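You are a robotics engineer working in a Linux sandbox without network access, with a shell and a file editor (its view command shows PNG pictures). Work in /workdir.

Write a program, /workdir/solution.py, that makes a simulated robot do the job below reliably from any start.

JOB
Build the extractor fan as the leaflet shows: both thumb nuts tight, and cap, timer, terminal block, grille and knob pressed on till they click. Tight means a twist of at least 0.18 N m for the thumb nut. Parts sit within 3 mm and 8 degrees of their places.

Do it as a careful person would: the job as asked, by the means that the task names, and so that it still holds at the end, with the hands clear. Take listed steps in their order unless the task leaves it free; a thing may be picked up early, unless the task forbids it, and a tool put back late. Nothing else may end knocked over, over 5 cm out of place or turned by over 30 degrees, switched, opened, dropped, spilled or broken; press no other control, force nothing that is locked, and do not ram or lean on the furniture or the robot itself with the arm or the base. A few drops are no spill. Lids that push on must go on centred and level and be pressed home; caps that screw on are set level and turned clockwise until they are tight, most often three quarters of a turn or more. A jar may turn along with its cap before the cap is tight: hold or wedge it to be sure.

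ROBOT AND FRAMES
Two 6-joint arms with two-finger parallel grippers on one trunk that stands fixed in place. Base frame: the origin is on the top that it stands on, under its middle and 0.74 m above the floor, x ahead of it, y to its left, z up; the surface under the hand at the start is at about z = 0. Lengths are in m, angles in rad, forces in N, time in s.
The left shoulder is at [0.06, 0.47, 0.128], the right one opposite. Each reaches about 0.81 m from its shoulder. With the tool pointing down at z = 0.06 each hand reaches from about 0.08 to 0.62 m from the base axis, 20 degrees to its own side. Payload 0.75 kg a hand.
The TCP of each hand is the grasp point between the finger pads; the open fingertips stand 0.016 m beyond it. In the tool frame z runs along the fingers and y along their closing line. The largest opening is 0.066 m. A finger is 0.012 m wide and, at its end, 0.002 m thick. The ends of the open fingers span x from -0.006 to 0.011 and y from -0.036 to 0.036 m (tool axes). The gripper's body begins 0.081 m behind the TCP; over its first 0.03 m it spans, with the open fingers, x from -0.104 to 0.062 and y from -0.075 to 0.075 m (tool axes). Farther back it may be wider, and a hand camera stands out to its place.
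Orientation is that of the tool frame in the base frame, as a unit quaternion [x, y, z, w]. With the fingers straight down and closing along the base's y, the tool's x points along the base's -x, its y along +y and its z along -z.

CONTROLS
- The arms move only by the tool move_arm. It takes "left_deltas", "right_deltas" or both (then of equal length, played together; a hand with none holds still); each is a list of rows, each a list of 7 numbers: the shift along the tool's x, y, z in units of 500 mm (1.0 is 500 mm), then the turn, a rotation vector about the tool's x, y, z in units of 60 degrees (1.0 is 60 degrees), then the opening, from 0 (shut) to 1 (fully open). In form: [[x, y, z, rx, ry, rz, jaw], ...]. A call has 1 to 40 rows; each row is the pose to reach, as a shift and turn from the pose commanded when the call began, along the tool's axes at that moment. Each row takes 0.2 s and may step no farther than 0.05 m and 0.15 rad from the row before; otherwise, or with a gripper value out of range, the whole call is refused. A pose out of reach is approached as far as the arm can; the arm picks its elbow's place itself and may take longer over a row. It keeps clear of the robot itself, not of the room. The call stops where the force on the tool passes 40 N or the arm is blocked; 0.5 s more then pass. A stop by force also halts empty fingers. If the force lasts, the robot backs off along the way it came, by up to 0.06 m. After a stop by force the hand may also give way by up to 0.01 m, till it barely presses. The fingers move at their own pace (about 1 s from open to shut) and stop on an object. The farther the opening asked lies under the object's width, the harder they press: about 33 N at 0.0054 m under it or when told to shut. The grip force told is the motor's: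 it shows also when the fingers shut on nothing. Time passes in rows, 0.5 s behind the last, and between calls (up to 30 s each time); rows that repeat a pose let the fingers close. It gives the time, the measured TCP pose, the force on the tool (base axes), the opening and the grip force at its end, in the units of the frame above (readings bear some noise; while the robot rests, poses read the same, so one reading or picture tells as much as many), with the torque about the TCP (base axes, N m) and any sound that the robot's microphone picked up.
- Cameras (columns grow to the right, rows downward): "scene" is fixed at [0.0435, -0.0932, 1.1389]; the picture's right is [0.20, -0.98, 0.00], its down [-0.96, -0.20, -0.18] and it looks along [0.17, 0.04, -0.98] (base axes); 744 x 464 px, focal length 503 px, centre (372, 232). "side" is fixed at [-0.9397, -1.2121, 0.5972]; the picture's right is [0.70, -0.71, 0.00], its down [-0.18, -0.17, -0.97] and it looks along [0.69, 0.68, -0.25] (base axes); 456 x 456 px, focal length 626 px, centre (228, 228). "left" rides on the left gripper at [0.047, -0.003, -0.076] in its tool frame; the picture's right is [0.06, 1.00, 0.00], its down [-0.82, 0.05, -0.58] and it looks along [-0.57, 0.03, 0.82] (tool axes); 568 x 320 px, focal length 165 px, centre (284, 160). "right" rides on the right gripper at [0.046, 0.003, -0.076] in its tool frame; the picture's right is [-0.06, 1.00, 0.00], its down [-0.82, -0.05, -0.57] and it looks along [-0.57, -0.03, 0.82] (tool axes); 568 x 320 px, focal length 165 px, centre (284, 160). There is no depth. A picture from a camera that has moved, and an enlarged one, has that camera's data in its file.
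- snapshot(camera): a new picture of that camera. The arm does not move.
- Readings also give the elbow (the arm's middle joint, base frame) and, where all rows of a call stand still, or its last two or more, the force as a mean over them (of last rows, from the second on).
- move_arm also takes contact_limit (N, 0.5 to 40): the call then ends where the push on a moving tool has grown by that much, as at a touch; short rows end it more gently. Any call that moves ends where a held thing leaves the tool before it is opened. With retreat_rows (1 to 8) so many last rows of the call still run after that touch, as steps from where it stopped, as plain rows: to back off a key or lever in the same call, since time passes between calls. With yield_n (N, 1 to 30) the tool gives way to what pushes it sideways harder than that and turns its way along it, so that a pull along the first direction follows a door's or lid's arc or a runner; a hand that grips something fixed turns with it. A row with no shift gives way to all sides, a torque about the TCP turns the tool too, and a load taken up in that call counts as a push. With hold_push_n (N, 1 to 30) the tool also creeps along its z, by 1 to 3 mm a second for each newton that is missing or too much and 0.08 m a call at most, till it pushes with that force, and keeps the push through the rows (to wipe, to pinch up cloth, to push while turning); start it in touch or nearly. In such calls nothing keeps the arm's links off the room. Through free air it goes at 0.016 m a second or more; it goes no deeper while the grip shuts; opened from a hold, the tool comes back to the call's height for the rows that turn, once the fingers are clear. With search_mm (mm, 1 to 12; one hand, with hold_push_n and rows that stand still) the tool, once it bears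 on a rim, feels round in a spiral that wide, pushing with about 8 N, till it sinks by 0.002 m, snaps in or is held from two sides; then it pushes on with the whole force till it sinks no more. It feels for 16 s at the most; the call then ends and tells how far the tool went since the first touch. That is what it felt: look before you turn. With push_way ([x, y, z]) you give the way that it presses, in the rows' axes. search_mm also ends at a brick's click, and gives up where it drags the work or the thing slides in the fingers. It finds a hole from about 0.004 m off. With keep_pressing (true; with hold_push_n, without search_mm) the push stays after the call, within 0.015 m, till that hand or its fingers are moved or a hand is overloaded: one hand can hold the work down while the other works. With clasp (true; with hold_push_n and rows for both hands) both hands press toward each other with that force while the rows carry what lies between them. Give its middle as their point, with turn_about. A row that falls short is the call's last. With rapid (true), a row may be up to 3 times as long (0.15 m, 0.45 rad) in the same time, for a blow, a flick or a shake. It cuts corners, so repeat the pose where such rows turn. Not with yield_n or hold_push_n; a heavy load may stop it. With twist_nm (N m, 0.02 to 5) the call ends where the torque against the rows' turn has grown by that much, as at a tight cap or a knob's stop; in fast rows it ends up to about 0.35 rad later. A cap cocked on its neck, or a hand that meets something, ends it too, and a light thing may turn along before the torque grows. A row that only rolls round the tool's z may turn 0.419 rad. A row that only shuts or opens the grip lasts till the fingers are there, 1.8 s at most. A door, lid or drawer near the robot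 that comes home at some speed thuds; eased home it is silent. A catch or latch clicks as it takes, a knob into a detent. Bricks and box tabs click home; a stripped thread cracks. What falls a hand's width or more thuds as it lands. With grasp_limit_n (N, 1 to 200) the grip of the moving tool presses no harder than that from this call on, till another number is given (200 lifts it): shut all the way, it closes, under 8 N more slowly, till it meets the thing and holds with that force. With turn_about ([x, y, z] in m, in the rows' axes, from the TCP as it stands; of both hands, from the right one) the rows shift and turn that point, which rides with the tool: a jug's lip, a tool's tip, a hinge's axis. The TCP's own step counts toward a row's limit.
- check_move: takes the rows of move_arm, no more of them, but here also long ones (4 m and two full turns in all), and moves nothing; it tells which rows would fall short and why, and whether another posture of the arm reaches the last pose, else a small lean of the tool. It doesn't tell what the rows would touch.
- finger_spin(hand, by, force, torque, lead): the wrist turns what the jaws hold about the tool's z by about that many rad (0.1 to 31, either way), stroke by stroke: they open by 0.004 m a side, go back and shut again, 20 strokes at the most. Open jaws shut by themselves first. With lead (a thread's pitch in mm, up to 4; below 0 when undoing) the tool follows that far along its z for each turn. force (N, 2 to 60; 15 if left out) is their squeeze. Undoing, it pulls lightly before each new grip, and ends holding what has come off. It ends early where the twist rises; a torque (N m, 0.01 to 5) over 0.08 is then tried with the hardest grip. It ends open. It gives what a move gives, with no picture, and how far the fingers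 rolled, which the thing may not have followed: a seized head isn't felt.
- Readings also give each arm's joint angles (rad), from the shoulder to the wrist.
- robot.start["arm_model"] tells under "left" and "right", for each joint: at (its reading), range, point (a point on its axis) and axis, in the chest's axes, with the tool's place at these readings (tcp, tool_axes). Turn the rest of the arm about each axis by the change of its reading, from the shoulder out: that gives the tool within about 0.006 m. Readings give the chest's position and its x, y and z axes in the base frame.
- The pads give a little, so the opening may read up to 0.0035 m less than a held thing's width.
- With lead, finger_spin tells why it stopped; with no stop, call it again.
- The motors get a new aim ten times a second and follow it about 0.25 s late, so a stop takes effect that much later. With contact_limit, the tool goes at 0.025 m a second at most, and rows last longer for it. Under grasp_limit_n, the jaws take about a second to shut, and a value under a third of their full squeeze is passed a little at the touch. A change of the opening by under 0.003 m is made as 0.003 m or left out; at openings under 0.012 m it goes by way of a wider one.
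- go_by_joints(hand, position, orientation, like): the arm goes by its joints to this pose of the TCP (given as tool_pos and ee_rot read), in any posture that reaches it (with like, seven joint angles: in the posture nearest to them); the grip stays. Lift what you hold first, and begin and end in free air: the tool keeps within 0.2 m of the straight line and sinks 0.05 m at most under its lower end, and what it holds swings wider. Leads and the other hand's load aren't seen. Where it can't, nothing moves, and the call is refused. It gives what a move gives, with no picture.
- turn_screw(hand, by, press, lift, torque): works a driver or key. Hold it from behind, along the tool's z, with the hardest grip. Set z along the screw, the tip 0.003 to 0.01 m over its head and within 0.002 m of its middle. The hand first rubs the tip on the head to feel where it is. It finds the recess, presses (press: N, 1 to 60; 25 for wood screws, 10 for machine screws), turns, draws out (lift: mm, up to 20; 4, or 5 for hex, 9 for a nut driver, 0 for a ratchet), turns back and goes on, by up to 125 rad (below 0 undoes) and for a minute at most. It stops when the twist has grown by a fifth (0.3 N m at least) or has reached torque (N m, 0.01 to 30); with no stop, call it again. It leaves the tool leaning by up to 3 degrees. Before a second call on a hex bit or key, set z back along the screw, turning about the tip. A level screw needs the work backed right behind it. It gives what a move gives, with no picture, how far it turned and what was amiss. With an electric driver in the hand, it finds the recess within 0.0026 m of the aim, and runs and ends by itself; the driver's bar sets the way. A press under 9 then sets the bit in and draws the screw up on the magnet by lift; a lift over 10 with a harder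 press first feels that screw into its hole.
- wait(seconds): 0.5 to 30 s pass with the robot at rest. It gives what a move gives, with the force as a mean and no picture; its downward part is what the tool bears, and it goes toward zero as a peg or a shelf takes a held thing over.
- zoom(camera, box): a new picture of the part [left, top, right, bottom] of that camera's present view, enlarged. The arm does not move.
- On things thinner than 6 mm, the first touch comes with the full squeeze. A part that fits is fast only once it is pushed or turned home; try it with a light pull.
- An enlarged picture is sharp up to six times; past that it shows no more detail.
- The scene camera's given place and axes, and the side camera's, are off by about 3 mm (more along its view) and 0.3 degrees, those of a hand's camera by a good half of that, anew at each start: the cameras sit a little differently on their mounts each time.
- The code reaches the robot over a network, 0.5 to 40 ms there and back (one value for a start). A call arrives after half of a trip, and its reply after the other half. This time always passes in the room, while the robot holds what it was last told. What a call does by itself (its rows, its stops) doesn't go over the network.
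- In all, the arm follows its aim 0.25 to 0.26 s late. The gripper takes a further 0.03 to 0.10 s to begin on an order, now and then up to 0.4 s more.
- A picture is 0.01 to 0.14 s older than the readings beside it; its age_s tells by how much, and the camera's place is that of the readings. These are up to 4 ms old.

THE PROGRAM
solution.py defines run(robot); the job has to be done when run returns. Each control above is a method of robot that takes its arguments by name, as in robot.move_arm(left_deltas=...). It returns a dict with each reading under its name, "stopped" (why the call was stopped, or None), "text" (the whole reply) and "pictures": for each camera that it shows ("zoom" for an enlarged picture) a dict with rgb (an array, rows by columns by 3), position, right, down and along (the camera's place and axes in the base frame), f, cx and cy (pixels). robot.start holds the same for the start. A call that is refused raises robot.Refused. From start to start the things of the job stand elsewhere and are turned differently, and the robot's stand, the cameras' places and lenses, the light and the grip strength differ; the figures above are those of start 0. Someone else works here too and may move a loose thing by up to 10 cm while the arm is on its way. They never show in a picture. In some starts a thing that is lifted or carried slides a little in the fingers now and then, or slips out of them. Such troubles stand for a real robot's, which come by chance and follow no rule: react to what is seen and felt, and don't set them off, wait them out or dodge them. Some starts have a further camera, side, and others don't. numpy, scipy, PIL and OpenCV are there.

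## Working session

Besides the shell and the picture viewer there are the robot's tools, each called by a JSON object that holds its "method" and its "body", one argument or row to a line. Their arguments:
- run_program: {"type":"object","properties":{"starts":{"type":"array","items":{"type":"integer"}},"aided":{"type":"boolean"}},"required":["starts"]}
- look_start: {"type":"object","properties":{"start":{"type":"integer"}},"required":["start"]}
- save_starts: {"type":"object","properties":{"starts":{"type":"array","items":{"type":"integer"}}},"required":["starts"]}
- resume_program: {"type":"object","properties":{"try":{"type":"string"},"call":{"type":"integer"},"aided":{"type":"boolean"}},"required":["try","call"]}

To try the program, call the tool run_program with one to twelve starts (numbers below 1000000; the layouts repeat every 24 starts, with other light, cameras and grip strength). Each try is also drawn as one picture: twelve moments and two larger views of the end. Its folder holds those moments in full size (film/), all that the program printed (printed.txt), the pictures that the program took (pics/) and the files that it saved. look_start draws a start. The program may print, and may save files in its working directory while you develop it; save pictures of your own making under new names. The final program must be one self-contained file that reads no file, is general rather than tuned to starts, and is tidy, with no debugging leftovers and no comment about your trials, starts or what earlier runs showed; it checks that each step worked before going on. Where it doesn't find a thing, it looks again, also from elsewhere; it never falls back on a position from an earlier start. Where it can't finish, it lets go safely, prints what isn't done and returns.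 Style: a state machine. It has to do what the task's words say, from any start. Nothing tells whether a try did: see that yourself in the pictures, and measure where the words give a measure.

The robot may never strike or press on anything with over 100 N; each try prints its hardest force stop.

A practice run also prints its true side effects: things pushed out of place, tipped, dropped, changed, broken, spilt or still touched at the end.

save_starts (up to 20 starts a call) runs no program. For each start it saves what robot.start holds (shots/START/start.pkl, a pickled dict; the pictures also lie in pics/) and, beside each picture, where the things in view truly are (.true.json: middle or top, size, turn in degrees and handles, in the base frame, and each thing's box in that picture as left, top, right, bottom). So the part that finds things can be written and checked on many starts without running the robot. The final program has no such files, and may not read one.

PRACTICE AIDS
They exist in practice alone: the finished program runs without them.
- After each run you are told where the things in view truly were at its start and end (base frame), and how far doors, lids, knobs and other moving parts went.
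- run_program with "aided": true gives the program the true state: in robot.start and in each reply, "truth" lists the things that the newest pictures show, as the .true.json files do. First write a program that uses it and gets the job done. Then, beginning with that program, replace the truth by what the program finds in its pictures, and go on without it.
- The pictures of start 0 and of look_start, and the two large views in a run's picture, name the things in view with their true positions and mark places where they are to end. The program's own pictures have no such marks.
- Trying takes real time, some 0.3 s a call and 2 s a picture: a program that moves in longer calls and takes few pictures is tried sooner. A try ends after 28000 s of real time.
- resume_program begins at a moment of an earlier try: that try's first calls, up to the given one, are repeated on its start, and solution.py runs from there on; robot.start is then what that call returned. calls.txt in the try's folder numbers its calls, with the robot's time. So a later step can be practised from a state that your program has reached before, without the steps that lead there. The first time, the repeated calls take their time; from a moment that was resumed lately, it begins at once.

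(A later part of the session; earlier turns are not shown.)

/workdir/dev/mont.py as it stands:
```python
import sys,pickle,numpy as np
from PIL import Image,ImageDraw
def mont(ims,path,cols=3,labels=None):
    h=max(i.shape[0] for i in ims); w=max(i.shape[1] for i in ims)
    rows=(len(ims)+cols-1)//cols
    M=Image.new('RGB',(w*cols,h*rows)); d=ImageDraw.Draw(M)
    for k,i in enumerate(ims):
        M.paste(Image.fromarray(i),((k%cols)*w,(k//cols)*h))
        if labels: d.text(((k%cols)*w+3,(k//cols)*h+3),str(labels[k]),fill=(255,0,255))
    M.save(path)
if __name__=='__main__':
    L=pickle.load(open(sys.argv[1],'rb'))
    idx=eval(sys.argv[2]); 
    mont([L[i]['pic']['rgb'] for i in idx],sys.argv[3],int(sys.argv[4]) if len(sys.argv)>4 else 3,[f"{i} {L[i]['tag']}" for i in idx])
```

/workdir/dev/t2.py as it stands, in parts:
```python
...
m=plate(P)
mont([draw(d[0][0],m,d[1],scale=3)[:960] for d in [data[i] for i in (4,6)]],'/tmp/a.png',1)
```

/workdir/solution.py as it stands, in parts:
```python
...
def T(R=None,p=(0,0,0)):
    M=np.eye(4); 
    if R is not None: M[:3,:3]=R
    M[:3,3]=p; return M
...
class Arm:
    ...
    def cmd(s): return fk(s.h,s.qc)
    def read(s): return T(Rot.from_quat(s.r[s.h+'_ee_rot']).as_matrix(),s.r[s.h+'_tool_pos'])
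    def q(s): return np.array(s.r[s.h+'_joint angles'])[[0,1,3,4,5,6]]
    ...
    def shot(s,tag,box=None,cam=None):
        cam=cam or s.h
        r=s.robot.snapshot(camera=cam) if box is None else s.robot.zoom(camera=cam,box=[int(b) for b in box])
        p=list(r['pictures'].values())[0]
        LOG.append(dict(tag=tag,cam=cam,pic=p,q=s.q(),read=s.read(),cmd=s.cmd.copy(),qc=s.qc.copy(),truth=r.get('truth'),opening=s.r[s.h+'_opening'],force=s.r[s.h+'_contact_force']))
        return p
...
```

```bash
mkdir -p /workdir/src; cd /workdir/src; cat > a_math.py <<'EOF'
import itertools

import cv2
import numpy as np
from numpy.linalg import inv, norm
from scipy.spatial.transform import Rotation

MM = 1e-3
DEG = np.pi / 180
UP = np.array([0., 0., 1.])


# ---------------------------------------------------------------- poses

def frame(axes=None, origin=(0, 0, 0)):
    pose = np.eye(4)
    if axes is not None:
        pose[:3, :3] = axes
    pose[:3, 3] = origin
    return pose


def turn(vector):
    return cv2.Rodrigues(np.asarray(vector, float))[0]


def turn_y(angle):
    c, s = np.cos(angle), np.sin(angle)
    return np.array([[c, 0, s], [0, 1, 0], [-s, 0, c]])


def turn_z(angle):
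    c, s = np.cos(angle), np.sin(angle)
    return np.array([[c, -s, 0], [s, c, 0], [0, 0, 1]])


def apply(pose, points):
    return np.asarray(points) @ pose[:3, :3].T + pose[:3, 3]


def moved(pose, change):
    """The pose shifted by change[:3] and turned about its own origin by change[3:]."""
    return frame(turn(change[3:]) @ pose[:3, :3], pose[:3, 3] + change[:3])


def between(a, b):
    """The change that takes pose a to pose b."""
    spin = Rotation.from_matrix(b[:3, :3] @ a[:3, :3].T).as_rotvec()
    return np.r_[b[:3, 3] - a[:3, 3], spin]


def raised(pose, height):
    return frame(pose[:3, :3], pose[:3, 3] + height * UP)


def upright(origin, yaw=0.):
    return frame(turn_z(yaw), origin)


def yaw_of(pose):
    return np.arctan2(pose[1, 0] - pose[0, 1], pose[0, 0] + pose[1, 1])


def tilt_of(pose):
    return np.arccos(np.clip(pose[2, 2], -1, 1))


def wrapped(angle):
    return (angle + np.pi) % (2 * np.pi) - np.pi


def tool_pose(origin, yaw=0., lean=0.):
    """Fingers down, the camera behind them as seen along yaw; lean > 0 lowers the camera's side."""
    return frame(turn_z(yaw) @ turn_y(np.pi - lean), origin)


EOF
cat > b_vision.py <<'EOF'
# ---------------------------------------------------------------- fitting shapes to pictures

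ANY = (np.nan,) * 3     # the colour of a surface that mirrors its surroundings


class View:
    """A picture and the pose of its camera."""

    def __init__(self, picture):
        self.rgb = picture['rgb']
        self.focal = picture['f']
        self.centre = np.array([picture['cx'], picture['cy']])
        axes = np.array([picture['right'], picture['down'], picture['along']]).T
        self.told = frame(Rotation.from_matrix(axes).as_matrix(), picture['position'])
        self.pose = self.told
        self.size = np.array(self.rgb.shape[1::-1])
        self.clear = np.ones(self.rgb.shape[:2], np.uint8)
        self.blurs = {}

    def blurred(self, sigma):
        if sigma not in self.blurs:
            self.blurs[sigma] = cv2.GaussianBlur(self.rgb.astype('f4'), (0, 0), sigma)
        return self.blurs[sigma]

    def project(self, points):
        local = (np.asarray(points) - self.pose[:3, 3]) @ self.pose[:3, :3]
        return self.focal * local[..., :2] / np.maximum(local[..., 2:], MM) + self.centre

    def rays(self, pixels):
        flat = (np.asarray(pixels, float) - self.centre) / self.focal
        return np.concatenate([flat, np.ones_like(flat[..., :1])], -1) @ self.pose[:3, :3].T

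    def at_height(self, pixels, height):
        rays, eye = self.rays(pixels), self.pose[:3, 3]
        return eye + rays * (height - eye[2]) / rays[..., 2:]

    def sample(self, pixels, sigma):
        grid = (pixels.reshape(len(pixels), -1, 2) - .5).astype('f4')
        values = cv2.remap(self.blurred(sigma), grid, None, cv2.INTER_LINEAR,
                           borderMode=cv2.BORDER_REPLICATE)
        return values.reshape(pixels.shape[:-1] + (3,))

    def shows(self, pixels):
        cell = np.floor(pixels).astype(int)
        good = ((cell > 2) & (cell < self.size - 3)).all(1)
        good[good] = self.clear[cell[good, 1], cell[good, 0]] > 0
        return good

    def cover(self, points, margin=0):
        """Mark the convex hull of these points as hidden."""
        hull = cv2.convexHull(np.clip(self.project(points), -2e4, 2e4).astype('i4'))
        cv2.fillConvexPoly(self.clear, hull, 0)
        if margin:
            cv2.polylines(self.clear, [hull], True, 0, 2 * margin)


class Shape:
    """A solid made of boxes and turned profiles (given in mm), with points along its edges."""

    def __init__(self, spacing=1.):
        self.spacing = spacing
        self.boxes, self.cones = np.zeros((0, 11)), np.zeros((0, 10))
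        self.points, self.tangents = np.zeros((0, 3)), np.zeros((0, 3))

    def steps(self, length):
        count = max(2, int(length / self.spacing))
        return (np.arange(count) + .5) / count

    def add_edge(self, points, tangents):
        self.points = np.vstack([self.points, points * MM])
        self.tangents = np.vstack([self.tangents, np.broadcast_to(tangents, points.shape)])

    def line(self, a, b):
        self.add_edge(a + self.steps(norm(b - a))[:, None] * (b - a), (b - a) / norm(b - a))

    def circle(self, x, y, radius, z):
        angle = self.steps(2 * np.pi * radius) * 2 * np.pi
        c, s = np.cos(angle), np.sin(angle)
        self.add_edge(np.c_[x + radius * c, y + radius * s, z + 0 * c], np.c_[-s, c, 0 * c])

    def box(self, x, y, dx, dy, z0, z1, colour, yaw=0., edges='top foot sides'):
        """edges may name: top, ridge (the long edges of the top), foot, sides."""
        sizes = np.array([x, y, (z0 + z1) / 2, dx / 2, dy / 2, (z1 - z0) / 2]) * MM
        self.boxes = np.vstack([self.boxes, [*sizes, np.cos(yaw), np.sin(yaw), *colour]])
        corners = [turn_z(yaw) @ [a * dx / 2, b * dy / 2, 0] + [x, y, 0]
                   for a, b in ((1, 1), (-1, 1), (-1, -1), (1, -1))]
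        for k, (a, b) in enumerate(zip(corners, corners[1:] + corners)):
            if 'top' in edges or 'ridge' in edges and k % 2 == (dx < dy):
                self.line(a + z1 * UP, b + z1 * UP)
            if 'foot' in edges:
                self.line(a + z0 * UP, b + z0 * UP)
            if 'sides' in edges:
                self.line(a + z0 * UP, a + z1 * UP)
        return self

    def lathe(self, profile, colour, x=0., y=0., soft=(), outlined=True):
        """profile: (radius, z[, colour from here on]), from the outer foot up and inward.

        soft lists the corners of the profile that show no edge."""
        for a, b in zip(profile, profile[1:]):
            colour = a[2] if len(a) > 2 else colour
            sizes = np.array([x, y, *a[:2], *b[:2]]) * MM
            self.cones = np.vstack([self.cones, [*sizes, outlined, *colour]])
        for k, (radius, z, *_) in enumerate(profile):
            if outlined and radius > 0 and k not in soft:
                self.circle(x, y, radius, z)
        return self

    def outline(self, eye):
        """Edge points and tangents, with the contours of the round sides as seen from eye."""
        points, tangents = [self.points], [self.tangents]
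        for x, y, r0, z0, r1, z1, outlined in self.cones[:, :7]:
            if not outlined or z1 - z0 < 2 * MM:
                continue
            slope = (r1 - r0) / (z1 - z0)
            cosine = (r0 + slope * (eye[2] - z0)) / np.hypot(eye[0] - x, eye[1] - y)
            if abs(cosine) > .98:
                continue
            t = self.steps((z1 - z0) / MM)
            for sign in (-1, 1):
                angle = np.arctan2(eye[1] - y, eye[0] - x) + sign * np.arccos(cosine)
                c, s, radius = np.cos(angle), np.sin(angle), r0 + t * (r1 - r0)
                points.append(np.c_[x + radius * c, y + radius * s, z0 + t * (z1 - z0)])
                tangents.append(np.tile([slope * c, slope * s, 1], (len(t), 1)))
        return np.vstack(points), np.vstack(tangents)

    def cast(self, eye, rays):
        """Depth, normal and colour of the first surface that each ray meets."""
        depth = np.full(len(rays), np.inf)
        normal, colour = np.zeros((len(rays), 3)), np.full((len(rays), 3), np.nan)
        with np.errstate(divide='ignore', invalid='ignore'):
            for solids, hit in ((self.boxes, hit_boxes), (self.cones, hit_cones)):
                if len(solids):
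                    new_depth, new_normal, which = hit(solids, eye, rays)
                    nearer = new_depth < depth
                    depth[nearer], normal[nearer] = new_depth[nearer], new_normal[nearer]
                    colour[nearer] = solids[which[nearer], -3:]
        return depth, normal, colour


def hit_boxes(boxes, eye, rays):
    c, s = boxes[:, 6], boxes[:, 7]
    x, y, z = (eye - boxes[:, :3]).T
    dx, dy, dz = rays.T[..., None]
    start = np.array([c * x + s * y, c * y - s * x, z])[:, None]
    way = np.array([c * dx + s * dy, c * dy - s * dx, dz + 0 * c])
    middle, half = -start / way, boxes[:, 3:6].T[:, None] / np.abs(way)
    near = middle - half
    depth = near.max(0)
    depth[~((depth < (middle + half).min(0)) & (depth > 0))] = np.inf
    i, which = np.arange(len(rays)), depth.argmin(1)
    face = near[:, i, which].argmax(0)
    nx, ny, nz = np.eye(3)[face].T * -np.sign(way[face, i, which])
    c, s = c[which], s[which]
    return depth[i, which], np.c_[c * nx - s * ny, s * nx + c * ny, nz], which


def hit_cones(cones, eye, rays):
    x, y, r0, z0, r1, z1 = cones[:, :6].T
    x, y = eye[0] - x, eye[1] - y
    dx, dy, dz = rays.T[..., None]
    flat = np.abs(z1 - z0) < 1e-7
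    slope = np.where(flat, 0, (r1 - r0) / (z1 - z0))
    r = r0 + slope * (eye[2] - z0)
    a, b = dx * dx + dy * dy - (slope * dz) ** 2, x * dx + y * dy - r * slope * dz
    root = np.sqrt(b * b - a * (x * x + y * y - r * r))
    depth = np.where(flat, (z0 - eye[2]) / dz, (-b - np.sign(z1 - z0) * root) / a)
    x, y, z = x + depth * dx, y + depth * dy, eye[2] + depth * dz
    r = np.hypot(x, y)
    within = np.where(flat, (r - r0) * (r - r1), (z - z0) * (z - z1)) <= 0
    depth = np.where(within & (depth > 0), depth, np.inf)
    i, which = np.arange(len(rays)), depth.argmin(1)
    length = np.hypot(r1 - r0, z1 - z0)
    outward = ((z1 - z0) / length)[which] / r[i, which]
    normal = np.c_[x[i, which] * outward, y[i, which] * outward, ((r0 - r1) / length)[which]]
    return depth[i, which], normal, which


class Edges:
    """The edge points of a shape that a view shows, and the change of colour expected across them."""

    def __init__(self, view, shape, pose, others=(), limit=1400):
        self.view = view
        eye = apply(inv(pose), view.pose[:3, 3])
        self.points, self.tangents = shape.outline(eye)
        self.index = np.arange(len(self.points))
        self.steps = np.zeros_like(self.points)
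        ahead = (apply(pose, self.points) - view.pose[:3, 3]) @ view.pose[:3, 2]
        seen = np.flatnonzero(view.shows(view.project(apply(pose, self.points))) & (ahead > .01))
        if len(seen) > limit:
            seen = seen[np.linspace(0, len(seen) - 1, limit).astype(int)]
        self.keep(seen)
        if not len(seen):
            return
        ahead = ahead[seen]
        pixels, along, across = self.drawn(pose)
        beside = np.vstack([pixels + 1.2 * across, pixels - 1.2 * across])
        depth, normal, colour = shape.cast(eye, view.rays(beside) @ pose[:3, :3])
        colour *= .55 + .45 * np.clip(normal @ pose[2, :3], -.3, 1)[:, None]
        depth, step = depth.reshape(2, -1), colour[:len(seen)] - colour[len(seen):]
        slack = .5 * MM + 8 * ahead / view.focal
        with np.errstate(invalid='ignore', divide='ignore'):
            contour = ~(np.abs(depth[0] - depth[1]) < 2 * slack)
            faint = norm(step, axis=1) < 12
            self.steps = step / norm(step, axis=1)[:, None]
        self.steps[faint] = np.nan
        good = (np.abs(depth.min(0) - ahead) < slack) & (contour | ~faint)
        beside = np.vstack([pixels + 3 * across, pixels - 3 * across])
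        for other, place in others:
            depth = other.cast(apply(inv(place), view.pose[:3, 3]), view.rays(beside) @ place[:3, :3])[0]
            good &= depth.reshape(2, -1).min(0) > ahead - MM
        self.keep(good)

    def __len__(self):
        return len(self.points)

    def keep(self, which):
        self.points, self.tangents = self.points[which], self.tangents[which]
        self.steps, self.index = self.steps[which], self.index[which]

    def drawn(self, pose):
        """Pixels, with the directions along and across the edge."""
        pixels = self.view.project(apply(pose, self.points))
        along = self.view.project(apply(pose, self.points + .1 * MM * self.tangents)) - pixels
        along /= norm(along, axis=1)[:, None] + 1e-12
        return pixels, along, along[:, ::-1] * [1, -1]

    def contrast(self, a, b):
        """How well the colours on the two sides (point, place, rgb) agree with an edge."""
        expected = ((a - b) * np.nan_to_num(self.steps)[:, None]).sum(-1)
        value = np.where(np.isnan(self.steps[:, :1]), .8 * norm(a - b, axis=-1), expected)
        return np.maximum(value, 0) / ((a + b).mean(-1) / 2 + 60)

    def match(self, pose, reach):
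        """Look for the picture's edge within about reach pixels across each point."""
        pixels, along, self.across = self.drawn(pose)
        cell = max(1, round(reach / 6))
        count = int(np.ceil(reach / cell)) + 2
        offsets = np.arange(-count, count + 1) * float(cell)
        line = pixels[:, None] + offsets[:, None] * self.across[:, None]
        colour = sum(self.view.sample(line + k * along[:, None], .7 * cell) for k in (-2, 0, 2)) / 3
        value, offsets = self.contrast(colour[:, 2:], colour[:, :-2]), offsets[2:-2]
        before, peak, after = value[:, :-2], value[:, 1:-1], value[:, 2:]
        merit = (peak > before) * (peak >= after) * peak / (peak + .15) * np.exp(-.75 * (offsets / reach) ** 2)
        i, j = np.arange(len(self)), merit.argmax(1)
        before, peak, after = before[i, j], peak[i, j], after[i, j]
        fine = np.clip(.5 * (before - after) / np.minimum(before - 2 * peak + after, -1e-9), -.5, .5)
        self.found = pixels + (offsets[j] + cell * fine)[:, None] * self.across
        self.weight = (merit[i, j] > 0) * peak ** 2 / (peak ** 2 + .06 ** 2)

    def misfit(self, pose):
        """Distances to the matched edges in pixels, and how they depend on a change of pose."""
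        view, world = self.view, apply(pose, self.points)
        local = apply(inv(view.pose), world)
        slope = np.c_[self.across, -(self.across * local[:, :2]).sum(1) / local[:, 2]]
        slope = slope * (view.focal / local[:, 2:]) @ view.pose[:3, :3].T
        distance = ((self.found - view.project(world)) * self.across).sum(1)
        return distance, np.c_[slope, np.cross(world - pose[:3, 3], slope)]


def fit(views, shape, pose, spread, reaches=(10, 6, 4, 2.5, 2.5), others=(), prior=None):
    """Pull a shape onto the pictures' edges; spread is the doubt about each part of the prior pose.

    Returns the pose, the share of its edges that were found, and its covariance."""
    prior = pose if prior is None else prior
    stiffness = np.diag(1 / np.square(spread))
    drawn_at = None
    for reach in reaches:
        if drawn_at is None or np.abs(between(drawn_at, pose) * [1, 1, 1, .05, .05, .05]).max() > MM:
            edges = [e for e in (Edges(view, shape, pose, others) for view in views) if len(e)]
            drawn_at = pose
        if sum(map(len, edges)) < 12:
            return prior, 0., inv(stiffness)
        for edge in edges:
            edge.match(pose, reach)
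        strength = np.concatenate([edge.weight for edge in edges])
        for width in (.6, .35, .35, .35):
            distance, slope = (np.concatenate(x) for x in zip(*(edge.misfit(pose) for edge in edges)))
            agree = strength / (1 + (distance / (reach * width)) ** 2) ** 2
            weight = agree * min(1, 60 / max(agree.sum(), 1)) / max(1, reach / 4) ** 2
            normal = slope.T @ (slope * weight[:, None]) + stiffness
            pull = slope.T @ (weight * distance) + stiffness @ between(pose, prior)
            pose = moved(pose, np.linalg.solve(normal, pull))
    return pose, agree.mean(), inv(normal)


def best_shift(view, shape, pose, reach, others=()):
    """Slide the shape's edges over the picture; returns the best score and its shift in pixels."""
    edges = Edges(view, shape, pose, others, 300)
    if len(edges) < 10:
        return 0., np.zeros(2)
    pixels, _, across = edges.drawn(pose)
    cell = max(1.5, reach / 14)
    ticks = np.arange(-int(reach / cell), int(reach / cell) + 1) * cell
    shifts = np.stack(np.meshgrid(ticks, ticks), -1).reshape(-1, 2)
    sides = [view.sample((pixels + sign * cell * across)[:, None] + shifts, round(.7 * cell, 1))
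             for sign in (1, -1)]
    value = edges.contrast(*sides)
    score = (value / (value + .12)).mean(0)
    return score.max(), shifts[score.argmax()]


def shifted_in(view, pose, shift):
    """The pose swung about the camera, so that it moves by shift in the picture."""
    pixel = np.clip(view.project(pose[:3, 3]), 0, view.size)
    a, b = view.rays(pixel), view.rays(pixel + shift)
    swing, eye = turn(np.cross(a, b) / norm(a) / norm(b)), view.pose[:3, 3]
    return frame(swing, eye - swing @ eye) @ pose


EOF
cat > c_shapes.py <<'EOF'
# ---------------------------------------------------------------- the parts (sizes in mm)

GREY, FLOOR, DARK = (165, 165, 162), (135, 135, 132), (55, 55, 55)
BLUE, ORANGE, WHITE = (45, 95, 200), (225, 115, 35), (240, 238, 228)
AXIS = (-24, 0)
STUDS = ((82, -62), (-82, 62))


def plate_shape():
    shape = Shape(2).box(0, 0, 198.4, 158.6, 4.5, 6, FLOOR)
    shape.box(7, -58, 53.3, 21.4, 6, 6.4, (70, 70, 70), edges='top')
    shape.lathe([(24.75, 6), (24.75, 13.1), (21.4, 13.1), (21.4, 6)], GREY, *AXIS)
    shape.lathe([(14.3, 6), (14.3, 16.2), (11.4, 16.2), (11.4, 6)], DARK, 66, -2)
    scroll = [turn_z((18 * k - 10) * DEG)[:2, 0] * (52.45 + k) + AXIS for k in range(16)]
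    for a, b in zip(scroll, scroll[1:]):
        shape.box(*(a + b) / 2, norm(b - a) + .4, 2.9, 6, 44.5, GREY, np.arctan2(*(b - a)[::-1]), 'ridge')
    for stud in STUDS:
        post = [(5.9, 6), (5.9, 64.1), (2.95, 64.1, ANY), (2.95, 79.2), (2, 80.2), (0, 80.2)]
        shape.lathe(post, GREY, *stud, soft=(2, 3))
    for sign in (1, -1):
        shape.box(0, sign * 73.3, 120, 2.2, 6, 13.3, GREY).box(sign * 93.3, 0, 2.2, 90, 6, 13.3, GREY)
        for y, dx, dy, colour in ((43, 26.7, 40.7, BLUE), (-33, 24.7, 16.7, ORANGE)):
            shape.box(66 + sign * (dx + 3.1) / 2, y, 3.1, dy + 6.2, 6, 14.1, colour)
            shape.box(66, y + sign * (dy + 3.1) / 2, dx + 6.2, 3.1, 6, 14.1, colour)
    return shape


EOF
cat > d_arm.py <<'EOF'
# ---------------------------------------------------------------- the arms

JOINT_LOW = np.array([-3.0, -1.78, .2, -3.0, -1.78, -2.98])
JOINT_HIGH = np.array([3.0, 1.19, 3.04, 3.0, 2.15, 2.98])
JOINT_STIFFNESS = np.array([43, 265, 227, 78, 37, 10.4])        # N m / rad
JOINT_DRAG = np.array([2, 14, 8.5, 3, 4, 4.5]) * 1e-3           # lag behind the aim from friction
UPPER_ARM, FOREARM, HAND = np.array([.05955, 0, .3]), .3, .2
FULL_OPENING = .066
# How far joint zeros, the arm's foot and the camera's mount may be from what the robot tells.
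FLAW_SPREAD = np.r_[[.012] * 3, [.06] * 3, [.005] * 3, [.007] * 3, [.0017] * 3, [.003] * 3]
FINGER = np.array([(-7, -1, 17), (11, -1, 17), (-7, 4, 17), (11, 4, 17), (-25, 0, -40), (27, 0, -40),
                   (-25, 28, -40), (27, 28, -40)]) * MM
CARRIAGE = np.array(list(itertools.product((-30, 27), (0, 100), (-38, -55)))) * MM


class Trouble(Exception):
    """A step did not go as it should."""


class Arm:
    """One arm and its camera. All poses are true ones: the readings corrected for the arm's flaws."""

    def __init__(self, robot, side):
        self.robot, self.side = robot, side
        self.sign = -1 if side == 'left' else 1
        self.shoulder = np.array([.06, -self.sign * .47, .128])
        self.flaws = np.zeros(18)
        self.sounds = ''
        self.take(robot.start)
        self.jaw = self.opening
        self.aim = self.joints - self.sag(self.joints)
        self.wide = View(robot.start['pictures'][side])
        self.mount = inv(self.told) @ self.wide.told

    # -- kinematics

    def chain(self, joints):
        """The ideal arm's tool pose, joint axes and points on them."""
        waist = turn_z(self.sign * joints[0])
        upper = waist @ turn_y(joints[1])
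        fore = upper @ turn_y(joints[2])
        rolled = fore @ turn_z(self.sign * joints[3])
        hand = rolled @ turn_y(joints[4]) @ turn_z(self.sign * joints[5])
        elbow = self.shoulder + upper @ UPPER_ARM
        wrist = elbow + FOREARM * fore[:, 2]
        axes = [self.sign * UP, waist[:, 1], waist[:, 1], self.sign * fore[:, 2], rolled[:, 1],
                self.sign * hand[:, 2]]
        points = [self.shoulder, self.shoulder, elbow, wrist, wrist, wrist]
        return frame(hand, wrist + HAND * hand[:, 2]), np.array(axes), np.array(points)

    def ideal_joints(self, pose):
        x, y, z = pose[:3, 3] - HAND * pose[:3, 2] - self.shoulder
        upper, crook = norm(UPPER_ARM), np.arctan2(UPPER_ARM[0], UPPER_ARM[2])
        span = np.clip(norm([x, y, z]), .02, upper + FOREARM - 1e-6)
        heading = np.arctan2(y, x)
        lift = np.arctan2(np.hypot(x, y), z) - crook - np.arccos(
            (upper ** 2 + span ** 2 - FOREARM ** 2) / (2 * upper * span))
        bend = np.pi + crook - np.arccos((upper ** 2 + FOREARM ** 2 - span ** 2) / (2 * upper * FOREARM))
        hand = (turn_z(heading) @ turn_y(lift + bend)).T @ pose[:3, :3]
        return np.array([self.sign * heading, lift, bend, self.sign * np.arctan2(hand[1, 2], hand[0, 2]),
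                         np.arccos(np.clip(hand[2, 2], -1, 1)),
                         self.sign * np.arctan2(hand[2, 1], -hand[2, 0])])

    def foot(self, flaws):
        return moved(frame(None, self.shoulder), flaws[6:12]) @ frame(None, -self.shoulder)

    def pose_at(self, joints, flaws=None):
        flaws = self.flaws if flaws is None else flaws
        return self.foot(flaws) @ self.chain(joints + flaws[:6])[0]

    def camera_at(self, joints, flaws=None):
        flaws = self.flaws if flaws is None else flaws
        return self.pose_at(joints, flaws) @ moved(self.mount, flaws[12:])

    def joints_for(self, pose):
        return self.ideal_joints(inv(self.foot(self.flaws)) @ pose) - self.flaws[:6]

    def reaches(self, pose):
        joints = self.joints_for(pose)
        return bool((joints > JOINT_LOW).all() and (joints < JOINT_HIGH).all()
                    and joints[2] > .5 and joints[4] > .15)

    def jacobian(self, joints):
        pose, axes, points = self.chain(joints + self.flaws[:6])
        return np.vstack([np.cross(axes, pose[:3, 3] - points).T, axes.T])

    def sag(self, joints):
        """How far the arm's own weight pulls the joints past their aim."""
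        reach = norm((self.chain(joints)[2][3] - self.shoulder)[:2])
        return np.array([0, .038 * reach, .004, 0, 0, 0])

    @property
    def pose(self):
        return self.pose_at(self.joints)

    # -- moving

    def take(self, reply):
        self.reply = reply
        self.told = frame(Rotation.from_quat(reply[self.side + '_ee_rot']).as_matrix(),
                          reply[self.side + '_tool_pos'])
        self.joints = self.ideal_joints(self.told)
        self.opening = reply[self.side + '_opening']
        self.sounds += reply['text']

    def send(self, aims, **options):
        """Run the joints through these aims, in rows that the robot accepts."""
        rows, last = [], self.aim
        for aim in aims:
            change = between(self.chain(last)[0], self.chain(aim)[0])
            count = int(max(norm(change[:3]) / .04, norm(change[3:]) / .13)) + 1
            rows += list(np.linspace(last, aim, count + 1)[1:])
            last = aim
        for first in range(0, len(rows), 22):
            origin, deltas = inv(self.chain(self.aim)[0]), []
            for self.aim in rows[first:first + 22]:
                change = between(np.eye(4), origin @ self.chain(self.aim)[0])
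                deltas.append([*(change / np.repeat([.5, np.pi / 3], 3)).tolist(),
                               float(np.clip(self.jaw / FULL_OPENING, 0, 1))])
            self.take(self.robot.move_arm(**{self.side + '_deltas': deltas}, **options))
            if self.reply['stopped'] or 'out of reach' in self.reply['text']:
                self.aim = self.joints - self.sag(self.joints)
                raise Trouble(self.reply['stopped'] or 'a pose is out of reach')

    def travel(self, *poses, pace=.03):
        """Go through free air along straight lines, easing in and out."""
        way = [self.joints]
        for pose in poses:
            if not self.reaches(pose):
                raise Trouble('a pose is out of reach')
            start, goal = way[-1], self.joints_for(pose)
            origin = self.pose_at(start)[:3, 3]
            count = int(max(norm(pose[:3, 3] - origin) / pace, np.abs(goal - start).max() / (4 * pace))) + 2
            for t in np.linspace(0, 1, count + 1)[1:]:
                t -= np.sin(2 * np.pi * t) / 12
                blend = start + t * (goal - start)
                straight = frame(self.pose_at(blend)[:3, :3], origin + t * (pose[:3, 3] - origin))
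                joints = self.joints_for(straight)
                way.append(joints if self.reaches(straight) and np.abs(joints - blend).max() < 1 else blend)
        aims, lead = [], self.aim - self.joints + self.sag(self.joints)
        for before, joints in zip(way, way[1:]):
            lead = np.clip(lead + 8 * (joints - before), -JOINT_DRAG, JOINT_DRAG)
            aims.append(joints - self.sag(joints) + lead)
        self.send(aims + aims[-1:])

    def grip(self, opening, **options):
        self.jaw = opening
        self.send([self.aim] * 2, **options)

    # -- looking

    def look(self, points=None):
        """A picture from the hand's camera, enlarged so that it just holds these points."""
        self.wide.pose = self.camera_at(self.joints)
        view = photograph(self.robot, self.side, self.wide, points)
        view.joints = self.ideal_joints(view.told @ inv(self.mount))
        view.pose, view.tool = self.camera_at(view.joints), self.pose_at(view.joints)
        for sign in (1, -1):
            for hull in (FINGER, CARRIAGE):
                view.cover(apply(view.tool, (hull + [0, self.opening / 2, 0]) * [1, sign, 1]), 2)
        return view

    def calibrate(self, sightings):
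        """Find the flaws from pairs of joint readings and true camera poses, with their weights."""
        def misfit(scaled):
            return np.concatenate([scaled] + [
                weight @ between(camera, self.camera_at(joints, scaled * FLAW_SPREAD) @ offset)
                for joints, offset, camera, weight in sightings])

        scaled = self.flaws / FLAW_SPREAD
        for _ in range(3):
            now = misfit(scaled)
            slope = np.array([misfit(scaled + 1e-3 * unit) - now for unit in np.eye(18)]).T / 1e-3
            scaled -= np.linalg.lstsq(slope, now, rcond=None)[0]
        self.flaws = scaled * FLAW_SPREAD
        return norm(misfit(scaled)[18:].reshape(-1, 6), axis=1)


def photograph(robot, camera, wide, points=None):
    """A new picture, enlarged around these points; wide is the camera's whole view."""
    if points is not None:
        pixels = np.clip(wide.project(points), 0, wide.size)
        low, high = pixels.min(0), pixels.max(0)
        size = wide.size * np.clip(((high - low) / wide.size).max(), 1 / 6, 1)
        if size[0] < .95 * wide.size[0]:
            corner = np.clip((low + high - size) / 2, 0, wide.size - size)
            box = [int(x) for x in (*corner, *(corner + size))]
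            return View(robot.zoom(camera=camera, box=box)['pictures']['zoom'])
    return View(robot.snapshot(camera=camera)['pictures'][camera])


EOF
cat > /workdir/dev/dbg.py <<'EOF'
# ---- development helpers
import pickle,time
np.set_printoptions(precision=4,suppress=True,linewidth=200)
LOG=[]
def log(tag,view=None,**kw):
    if view is not None:
        view.blurs={}
        kw.update(view={k:(v.copy() if k=='pose' else v) for k,v in view.__dict__.items()})
    LOG.append(dict(tag=tag,**kw))
def save(): pickle.dump(LOG,open('log.pkl','wb'))
def unview(d):
    v=View.__new__(View); v.__dict__.update(d); v.blurs={}; return v
def mm(c): return (np.asarray(c)*[1e3,1e3,1e3,57.3,57.3,57.3][:len(c)]).round(1)
def draw(view,items,scale=1.5,others=()):
    im=cv2.resize(view.rgb,None,fx=scale,fy=scale,interpolation=cv2.INTER_CUBIC)
    m=cv2.resize(view.clear,None,fx=scale,fy=scale)==0; im[m]=im[m]//2+np.array([40,0,0],np.uint8)
    for shape,M in items:
        e=Edges(view,shape,M,others,3000)
        for (u,v),k in zip(view.project(apply(M,e.points))*scale,np.isnan(e.steps[:,0])):
            cv2.circle(im,(int(u*16-8),int(v*16-8)),10,(0,255,255) if k else (255,0,255),-1,cv2.LINE_AA,4)
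    return im
def true_pose(t): return upright([*t['centre'][:2],t['foot_top_z'][0]],t['yaw']*DEG)
EOF
cat > /workdir/dev/e4.py <<'EOF'
PLATE=plate_shape()
BOX=np.array(list(itertools.product((-.11,.11),(-.09,.09),(0,.03))))
def calib(arm,plate,views):
    S=[]
    for k,(yaw,lean,z,back) in enumerate(views):
        for pull in np.arange(0,.2,.02):
            c=plate[:3,3]; d=c-arm.shoulder; a=np.arctan2(d[1],d[0])
            p=c-turn_z(a+yaw*DEG)[:,0]*back-turn_z(a)[:,0]*pull+z*UP
            P=tool_pose(p,a+yaw*DEG,lean*DEG)
            if arm.reaches(raised(P,.02)): break
        arm.travel(P)
        v=arm.look(apply(plate,BOX*(1.2 if k<2 else 1)))
        t0=time.process_time(); M=plate
        if k<3:
            best=max(((*best_shift(v,PLATE,M,45 if k==0 else 25),M) for M in [moved(plate,np.array([0,0,dz,0,0,a])) for a in((-.1,-.05,0,.05,.1) if k==0 else(0,)) for dz in(-.012,0,.012)]),key=lambda x:x[0])
            M=shifted_in(v,best[2],best[1])
        M,sc,C=fit([v],PLATE,M,[.02]*3+[.1]*3,(8,6,4,2.5,2.5))
        W=inv(np.linalg.cholesky(C+np.diag(np.square([.0003]*3+[.0025]*3))))
        S.append((v.joints,inv(v.pose)@M,plate,W)); r=arm.calibrate(S)
        print(arm.side,k,'pull',pull,'score %.2f'%sc,mm(between(plate,M)),r.round(1),'%.1f s'%(time.process_time()-t0))
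        log('cal',v,M=M)
    print(np.degrees(arm.flaws[:6]).round(1),mm(arm.flaws[6:12]),mm(arm.flaws[12:]))
def run(robot):
    try: main(robot)
    finally: save()
def main(robot):
    L,R=Arm(robot,'left'),Arm(robot,'right')
    tr={t['name']:true_pose(t) for t in robot.start['truth']}
    plate=tr['fan back plate']
    V=[(0,0,.2,.03),(60,0,.17,.02),(130,0,.16,.02),(60,25,.16,.1),(0,-20,.15,-.04),(-60,20,.16,.09),(-130,0,.16,.02),(-30,25,.15,.1)]
    calib(L,plate,V)
    L.travel(tool_pose([.3,.35,.2]))
    calib(R,plate,[(0,15,.2,.09),(50,0,.17,.02),(130,0,.16,.02),(50,25,.16,.1),(0,35,.15,.14),(-50,20,.16,.09),(-130,0,.16,.02),(-20,25,.15,.1)])
    H=tr['fan hood']; c=H[:3,3]
    R.travel(tool_pose([.3,-.15,.22]))
    for yaw,lean,z,back in [(0,0,.2,.02),(50,0,.19,.02),(90,0,.19,.02),(150,0,.19,.02),(100,30,.15,.13),(50,35,.13,.14),(0,35,.13,.14),(-40,30,.14,.13),(-70,0,.16,0.)]:
        P=tool_pose(c*[1,1,0]-turn_z(yaw*DEG)[:,0]*back+z*UP,yaw*DEG,lean*DEG)
        if not R.reaches(P): continue
        R.travel(P); log('hood',R.look(apply(H,BOX+[0,0,.04])),M=H); log('hoodz',R.look(apply(H,BOX*[.55,.55,.7]+[.015,.01,.06])),M=H)
    for t in robot.start['truth']:
        if t['name'] in('filter pad','thumb nut'):
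            M=true_pose(t); c=M[:3,3]
            for lean,yaw in((0,60),(25,0)):
                R.travel(tool_pose(c*[1,1,0]+.16*UP,yaw*DEG)); R.travel(tool_pose(c+.075*UP-turn_z(yaw*DEG)[:,0]*lean*.0015,yaw*DEG,lean*DEG))
                log(t['name'],R.look(c+BOX*(.35 if 'pad' in t['name'] else .2)),M=M)
            R.travel(raised(R.pose,.08))
    R.travel(tool_pose([.3,-.2,.2],1.))
    R.travel(tool_pose([.3,-.02,.2],90*DEG,60*DEG))
    for yaw,jaw in [(0,.066),(-90,.066),(-90,.025),(-90,0),(-180,0),(-135,.04),(-45,.04)]:
        L.jaw=jaw; L.travel(tool_pose([.3,.17,.14],yaw*DEG)); L.grip(jaw); R.grip(.066)
        log('grip',R.look(apply(L.pose,np.array(list(itertools.product((-.1,.1),(-.08,.08),(-.15,.02)))))),tool=L.pose,opening=L.opening)
        log('gripz',R.look(apply(L.pose,np.array(list(itertools.product((-.02,.02),(-.03,.03),(-.07,.02)))))),tool=L.pose,opening=L.opening)
        log('own',L.look(),opening=L.opening);  log('ownz',L.look(apply(L.pose,BOX*.3)),opening=L.opening)
    R.travel(tool_pose([.3,-.2,.2],1.))
    for t in robot.start['truth']:
        if t['name'] in ['fan motor','impeller','spinner cap','timer module','terminal block','round grille','timer knob','capacitor']:
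            M=true_pose(t); c=M[:3,3]; L.jaw=.066
            for lean,yaw in((0,0),(25,-40),(25,30)):
                P=tool_pose(c+(.04+t['size'][2])*UP-turn_z(yaw*DEG)[:,0]*lean*.0015,yaw*DEG,lean*DEG); P[2,3]=max(P[2,3],.07)
                if not L.reaches(P): continue
                L.travel(raised(P,.03),P)
                log(t['name'],L.look(c+np.array(list(itertools.product(*[(-.008-max(t['size'][:2])/2,.008+max(t['size'][:2])/2)]*2,(0,t['size'][2]))))),M=M,truth=t)
            L.travel(raised(L.pose,.04))
EOF
cd /workdir; cat > mk.sh <<'EOF'
#!/bin/bash
cd /workdir; cat src/[a-d]_*.py dev/dbg.py > dev/core.py; cat dev/core.py "$@" > solution.py
EOF
chmod +x mk.sh; ./mk.sh dev/e4.py; python3 -c "import solution"
```

```text
(no output)
```

{"method": "run_program", "body": {
  "starts": [5,14],
  "aided": true
}}

```text
start 5: the program crashed; ended at 0 s after 0 calls; force stops 0; side effects: none; picture: runs/009_start5/film.png
truly, at the start (base frame, m): fan back plate middle [0.29, 0.1, 0.04], turned -26.0 degrees; fan motor middle [0.439, 0.29, 0.03], turned -87.0 degrees; impeller middle [0.416, 0.423, 0.014], turned -87.0 degrees; capacitor middle [0.285, 0.274, 0.023], turned -87.0 degrees; fan hood middle [0.4, -0.175, 0.047], turned -90.0 degrees; filter pad middle [0.258, -0.24, 0.013], turned -90.0 degrees; spinner cap middle [0.382, 0.338, 0.011], turned -87.0 degrees; timer module middle [0.36, 0.277, 0.02], turned -87.0 degrees; terminal block middle [0.196, 0.296, 0.008], turned 95.0 degrees; thumb nut middle [0.24, -0.149, 0.012], turned 41.0 degrees; thumb nut middle [0.16, -0.101, 0.008], turned 24.0 degrees; round grille middle [0.292, 0.425, 0.022], turned -87.0 degrees; timer knob middle [0.313, 0.332, 0.011],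 turned -116.0 degrees; purple face cloth middle [0.347, -0.433, 0.018], its own corners [[0.353, -0.424, 0.003], [0.462, -0.379, 0.003], [0.301, -0.505, 0.003], [0.203, -0.389, 0.004]], 34% lying open; bathroom cleaner spray middle [0.437, -0.722, 0.25], turned -8.0 degrees; sanitiser spray middle [0.308, -0.731, 0.25], turned -5.0 degrees
truly, at the end (base frame, m): fan back plate middle [0.29, 0.1, 0.04], turned -26.0 degrees; fan motor middle [0.439, 0.29, 0.03], turned -87.0 degrees; impeller middle [0.416, 0.423, 0.014], turned -87.0 degrees; capacitor middle [0.285, 0.274, 0.023], turned -87.0 degrees; fan hood middle [0.4, -0.175, 0.047], turned -90.0 degrees; filter pad middle [0.258, -0.24, 0.013], turned -90.0 degrees; spinner cap middle [0.382, 0.338, 0.011], turned -87.0 degrees; timer module middle [0.36, 0.277, 0.02], turned -87.0 degrees; terminal block middle [0.196, 0.296, 0.008], turned 95.0 degrees; thumb nut middle [0.24, -0.149, 0.012], turned 41.0 degrees; thumb nut middle [0.16, -0.101, 0.008], turned 24.0 degrees; round grille middle [0.292, 0.425, 0.022], turned -87.0 degrees; timer knob middle [0.313, 0.332, 0.011], turned -116.0 degrees; purple face cloth middle [0.347, -0.433, 0.018], its own corners [[0.353, -0.424, 0.003], [0.462, -0.379, 0.003], [0.301, -0.505, 0.003], [0.203, -0.389, 0.004]], 34% lying open; bathroom cleaner spray middle [0.437, -0.722, 0.25], turned -8.0 degrees; sanitiser spray middle [0.308, -0.731, 0.25], turned -5.0 degrees
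Traceback (most recent call last):
  File "solution.py", line 650, in run
    try: main(robot)
         ~~~~^^^^^^^
  File "solution.py", line 654, in main
    tr={t['name']:true_pose(t) for t in robot.start['truth']}
                  ~~~~~~~~~^^^
  File "solution.py", line 626, in true_pose
    def true_pose(t): return upright([*t['centre'][:2],t['foot_top_z'][0]],t['yaw']*DEG)
                                                       ~^^^^^^^^^^^^^^
KeyError: 'foot_top_z'

start 14: the program crashed; ended at 0 s after 0 calls; force stops 0; side effects: none; picture: runs/009_start14/film.png
truly, at the start (base frame, m): fan back plate middle [0.299, 0.087, 0.04], turned 94.0 degrees; fan motor middle [0.431, 0.288, 0.03], turned -89.0 degrees; impeller middle [0.412, 0.421, 0.014], turned -89.0 degrees; capacitor middle [0.276, 0.277, 0.023], turned -89.0 degrees; fan hood middle [0.408, -0.173, 0.047], turned -89.0 degrees; filter pad middle [0.268, -0.241, 0.013], turned -89.0 degrees; spinner cap middle [0.426, 0.348, 0.011], turned 171.0 degrees; timer module middle [0.351, 0.278, 0.02], turned -89.0 degrees; terminal block middle [0.26, 0.316, 0.012], turned 42.0 degrees; thumb nut middle [0.296, -0.082, 0.012], turned -84.0 degrees; thumb nut middle [0.187, -0.067, 0.008], turned 102.0 degrees; round grille middle [0.288, 0.428, 0.022], turned -89.0 degrees; timer knob middle [0.32, 0.355, 0.011], turned 90.0 degrees; purple face cloth middle [0.347, -0.433, 0.018], its own corners [[0.353, -0.424, 0.003], [0.462, -0.379, 0.003], [0.301, -0.505, 0.003], [0.203, -0.389, 0.004]], 34% lying open; bathroom cleaner spray middle [0.437, -0.722, 0.25], turned -8.0 degrees; green parts tray middle [0.355, 0.363, 0.006], turned -89.0 degrees
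truly, at the end (base frame, m): fan back plate middle [0.299, 0.087, 0.04], turned 94.0 degrees; fan motor middle [0.431, 0.288, 0.03], turned -89.0 degrees; impeller middle [0.412, 0.421, 0.014], turned -89.0 degrees; capacitor middle [0.276, 0.277, 0.023], turned -89.0 degrees; fan hood middle [0.408, -0.173, 0.047], turned -89.0 degrees; filter pad middle [0.268, -0.241, 0.013], turned -89.0 degrees; spinner cap middle [0.426, 0.348, 0.011], turned 171.0 degrees; timer module middle [0.351, 0.278, 0.02], turned -89.0 degrees; terminal block middle [0.26, 0.316, 0.012], turned 42.0 degrees; thumb nut middle [0.296, -0.082, 0.012], turned -84.0 degrees; thumb nut middle [0.187, -0.067, 0.008], turned 102.0 degrees; round grille middle [0.288, 0.428, 0.022], turned -89.0 degrees; timer knob middle [0.32, 0.355, 0.011], turned 90.0 degrees; purple face cloth middle [0.347, -0.433, 0.018], its own corners [[0.353, -0.424, 0.003], [0.462, -0.379, 0.003], [0.301, -0.505, 0.003], [0.203, -0.389, 0.004]], 34% lying open; bathroom cleaner spray middle [0.437, -0.722, 0.25], turned -8.0 degrees; green parts tray middle [0.355, 0.363, 0.006], turned -89.0 degrees
Traceback (most recent call last):
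  File "solution.py", line 650, in run
    try: main(robot)
         ~~~~^^^^^^^
  File "solution.py", line 654, in main
    tr={t['name']:true_pose(t) for t in robot.start['truth']}
                  ~~~~~~~~~^^^
  File "solution.py", line 626, in true_pose
    def true_pose(t): return upright([*t['centre'][:2],t['foot_top_z'][0]],t['yaw']*DEG)
                                                       ~^^^^^^^^^^^^^^
KeyError: 'foot_top_z'
```

```bash
cd /workdir; sed -i "s/t\['foot_top_z'\]\[0\]\],t\['yaw'\]\*DEG)/t.get('foot_top_z',[0])[0]],t.get('yaw',0)*DEG)/" dev/dbg.py; ./mk.sh dev/e4.py
```

```text
(no output)
```

{"method": "run_program", "body": {
  "starts": [5],
  "aided": true
}}

```text
start 5: the program ran to its end; ended at 301 s after 197 calls; force stops 0; side effects: none; picture: runs/010_start5/film.png
truly, at the start (base frame, m): fan back plate middle [0.29, 0.1, 0.04], turned -26.0 degrees; fan motor middle [0.439, 0.29, 0.03], turned -87.0 degrees; impeller middle [0.416, 0.423, 0.014], turned -87.0 degrees; capacitor middle [0.285, 0.274, 0.023], turned -87.0 degrees; fan hood middle [0.4, -0.175, 0.047], turned -90.0 degrees; filter pad middle [0.258, -0.24, 0.013], turned -90.0 degrees; spinner cap middle [0.382, 0.338, 0.011], turned -87.0 degrees; timer module middle [0.36, 0.277, 0.02], turned -87.0 degrees; terminal block middle [0.196, 0.296, 0.008], turned 95.0 degrees; thumb nut middle [0.24, -0.149, 0.012], turned 41.0 degrees; thumb nut middle [0.16, -0.101, 0.008], turned 24.0 degrees; round grille middle [0.292, 0.425, 0.022], turned -87.0 degrees; timer knob middle [0.313, 0.332, 0.011], turned -116.0 degrees; purple face cloth middle [0.347, -0.433, 0.018], its own corners [[0.353, -0.424, 0.003], [0.462, -0.379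, 0.003], [0.301, -0.505, 0.003], [0.203, -0.389, 0.004]], 34% lying open; bathroom cleaner spray middle [0.437, -0.722, 0.25], turned -8.0 degrees; sanitiser spray middle [0.308, -0.731, 0.25], turned -5.0 degrees
truly, at the end (base frame, m): fan back plate middle [0.29, 0.1, 0.04], turned -26.0 degrees; fan motor middle [0.439, 0.29, 0.03], turned -87.0 degrees; impeller middle [0.416, 0.423, 0.014], turned -87.0 degrees; capacitor middle [0.285, 0.274, 0.023], turned -87.0 degrees; fan hood middle [0.4, -0.175, 0.047], turned -90.0 degrees; filter pad middle [0.258, -0.24, 0.013], turned -90.0 degrees; spinner cap middle [0.382, 0.338, 0.011], turned -87.0 degrees; timer module middle [0.36, 0.277, 0.02], turned -87.0 degrees; terminal block middle [0.196, 0.296, 0.008], turned 95.0 degrees; thumb nut middle [0.24, -0.149, 0.012], turned 41.0 degrees; thumb nut middle [0.16, -0.101, 0.008], turned 24.0 degrees; round grille middle [0.292, 0.425, 0.022], turned -87.0 degrees; timer knob middle [0.313, 0.332, 0.011], turned -116.0 degrees; green parts tray middle [0.361, 0.362, 0.006], turned -87.0 degrees; blue parts tray middle [0.35, -0.175, 0.006], turned -90.0 degrees; purple face cloth middle [0.347, -0.433, 0.018], its own corners [[0.353, -0.424, 0.003], [0.462, -0.379, 0.003], [0.301, -0.505, 0.003], [0.203, -0.389, 0.004]], 34% lying open
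left 0 pull 0.0 score 0.55 [ 6.2 -6.5  2.3 -0.3 -1.9  1.9] [0.4] 0.8 s
left 1 pull 0.0 score 0.59 [-0.9 -0.3 -0.4 -0.3 -0.1 -0. ] [0.6 0.4] 0.2 s
left 2 pull 0.0 score 0.71 [-0.1 -0.  -0.3 -0.  -0.2  0. ] [0.7 0.3 0.4] 0.2 s
left 3 pull 0.0 score 0.62 [-0.7 -0.6  0.3  0.2  0.1  0. ] [0.5 0.5 0.4 0.6] 0.1 s
left 4 pull 0.0 score 0.58 [-0.1 -0.3  0.5  0.1  0.1 -0. ] [0.5 0.6 0.6 0.6 0.6] 0.1 s
left 5 pull 0.0 score 0.57 [-0.1  0.3 -0.1  0.  -0.1 -0.1] [0.6 0.5 0.6 0.6 0.5 0.5] 0.1 s
left 6 pull 0.0 score 0.64 [ 0.  -0.2 -0.4  0.1  0.1 -0. ] [0.6 0.6 0.6 0.5 0.6 0.6 0.8] 0.1 s
left 7 pull 0.0 score 0.59 [ 0.   0.1 -0.2  0.1 -0.1 -0. ] [0.6 0.6 0.6 0.5 0.7 0.5 0.8 0.6] 0.2 s
[-0.3  0.1  0.2  1.3  1.4 -2.2] [ 5.7  2.3 -0.1 -0.2 -0.   0.1] [-0.4 -0.1  0.9  0.  -0.   0. ]
right 0 pull 0.0 score 0.65 [-16.   -4.4  -3.8   0.6   3.9   1.2] [0.7] 0.5 s
right 1 pull 0.08 score 0.58 [-0.  -0.2  0.4  0.4  0.1  0.1] [0.4 0.6] 0.1 s
right 2 pull 0.1 score 0.64 [0.1 0.7 0.4 0.5 0.1 0.1] [0.4 0.4 0.7] 0.1 s
right 3 pull 0.0 score 0.65 [ 0.   1.   1.8  0.3  0.  -0.1] [0.4 0.7 0.7 0.9] 0.1 s
right 4 pull 0.0 score 0.56 [ 0.1  0.   0.3 -0.1  0.  -0.1] [0.4 0.6 0.8 0.8 0.6] 0.1 s
right 5 pull 0.0 score 0.67 [-0.   0.5 -0.3  0.  -0.1  0.1] [0.7 0.7 0.6 0.9 0.7 0.9] 0.1 s
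right 6 pull 0.1 score 0.67 [ 0.2 -0.1 -0.   0.1 -0.1  0. ] [0.7 0.6 0.6 0.9 0.7 0.9 0.3] 0.2 s
right 7 pull 0.0 score 0.59 [-0.1 -0.1 -0.1 -0.  -0.   0. ] [0.8 0.6 0.6 0.9 0.8 0.8 0.3 0.4] 0.2 s
[ 1.   0.  -0.2 -4.8 -0.8  2.5] [-4.2  5.   1.1 -0.1  0.3  0.4] [-0.5 -0.2 -1.8 -0.1 -0.1  0. ]
```

```bash
cd /workdir/dev; cat > t8.py <<'EOF'
from core import *
from mont import mont
L=pickle.load(open('../runs/010_start5/log.pkl','rb'))
def ortho(l,plane,lim,px):
    v=unview(l['view']); a=np.arange(lim[0],lim[1],1/px); z=np.arange(lim[2],lim[3],1/px); A,Z=np.meshgrid(a,z)
    P=np.stack([A,0*A+plane[1],Z] if plane[0]=='y' else [0*A+plane[1],A,Z],-1)*MM
    im=cv2.remap(v.rgb,(v.project(apply(l['tool'],P))-.5).astype('f4'),None,cv2.INTER_CUBIC); im=(255*(im/255)**.6).astype(np.uint8)
    st=10 if px>3 else 20
    for k in range(-200,200,st):
        x=int((k-lim[0])*px); y=int((k-lim[2])*px); c=(255,0,0) if k==0 else (255,255,0)
        for yy in range(-200,200,st): cv2.circle(im,(x,int((yy-lim[2])*px)),1,(255,0,0) if k==0 or yy==0 else c,-1)
        cv2.putText(im,str(k),(x-8,10),0,.35,(0,255,255)); cv2.putText(im,str(k),(0,y+3),0,.35,(0,255,255))
    return im
G=[l for l in L if l['tag']=='gripz']; W=[l for l in L if l['tag']=='grip']
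print([l['opening'] for l in G],[apply(inv(l['tool']),l['view']['pose'][:3,3]) for l in G])
ims=[ortho(G[0],('y',-36),(-45,45,-85,25),6),ortho(G[4],('y',3),(-45,45,-85,25),6),ortho(G[3],('x',-5),(-45,45,-85,25),6),ortho(G[2],('x',-5),(-45,45,-85,25),6),
 ortho(W[0],('y',-10),(-135,135,-220,40),2),ortho(W[1],('x',-10),(-135,135,-220,40),2)]
mont(ims,'/tmp/a.png',3)
EOF
python3 t8.py
```

```text
[0.0659, 0.0659, 0.0253, 0.0, 0.0, 0.04, 0.04] [array([ 0.0044, -0.2825, -0.0559]), array([-0.2843, -0.0006, -0.0539]), array([-0.2832, -0.0029, -0.0492]), array([-0.2836, -0.0051, -0.0549]), array([ 0.0007,  0.2826, -0.0474]), array([-0.2032,  0.1985, -0.0558]), array([-0.199, -0.203, -0.048])]
```

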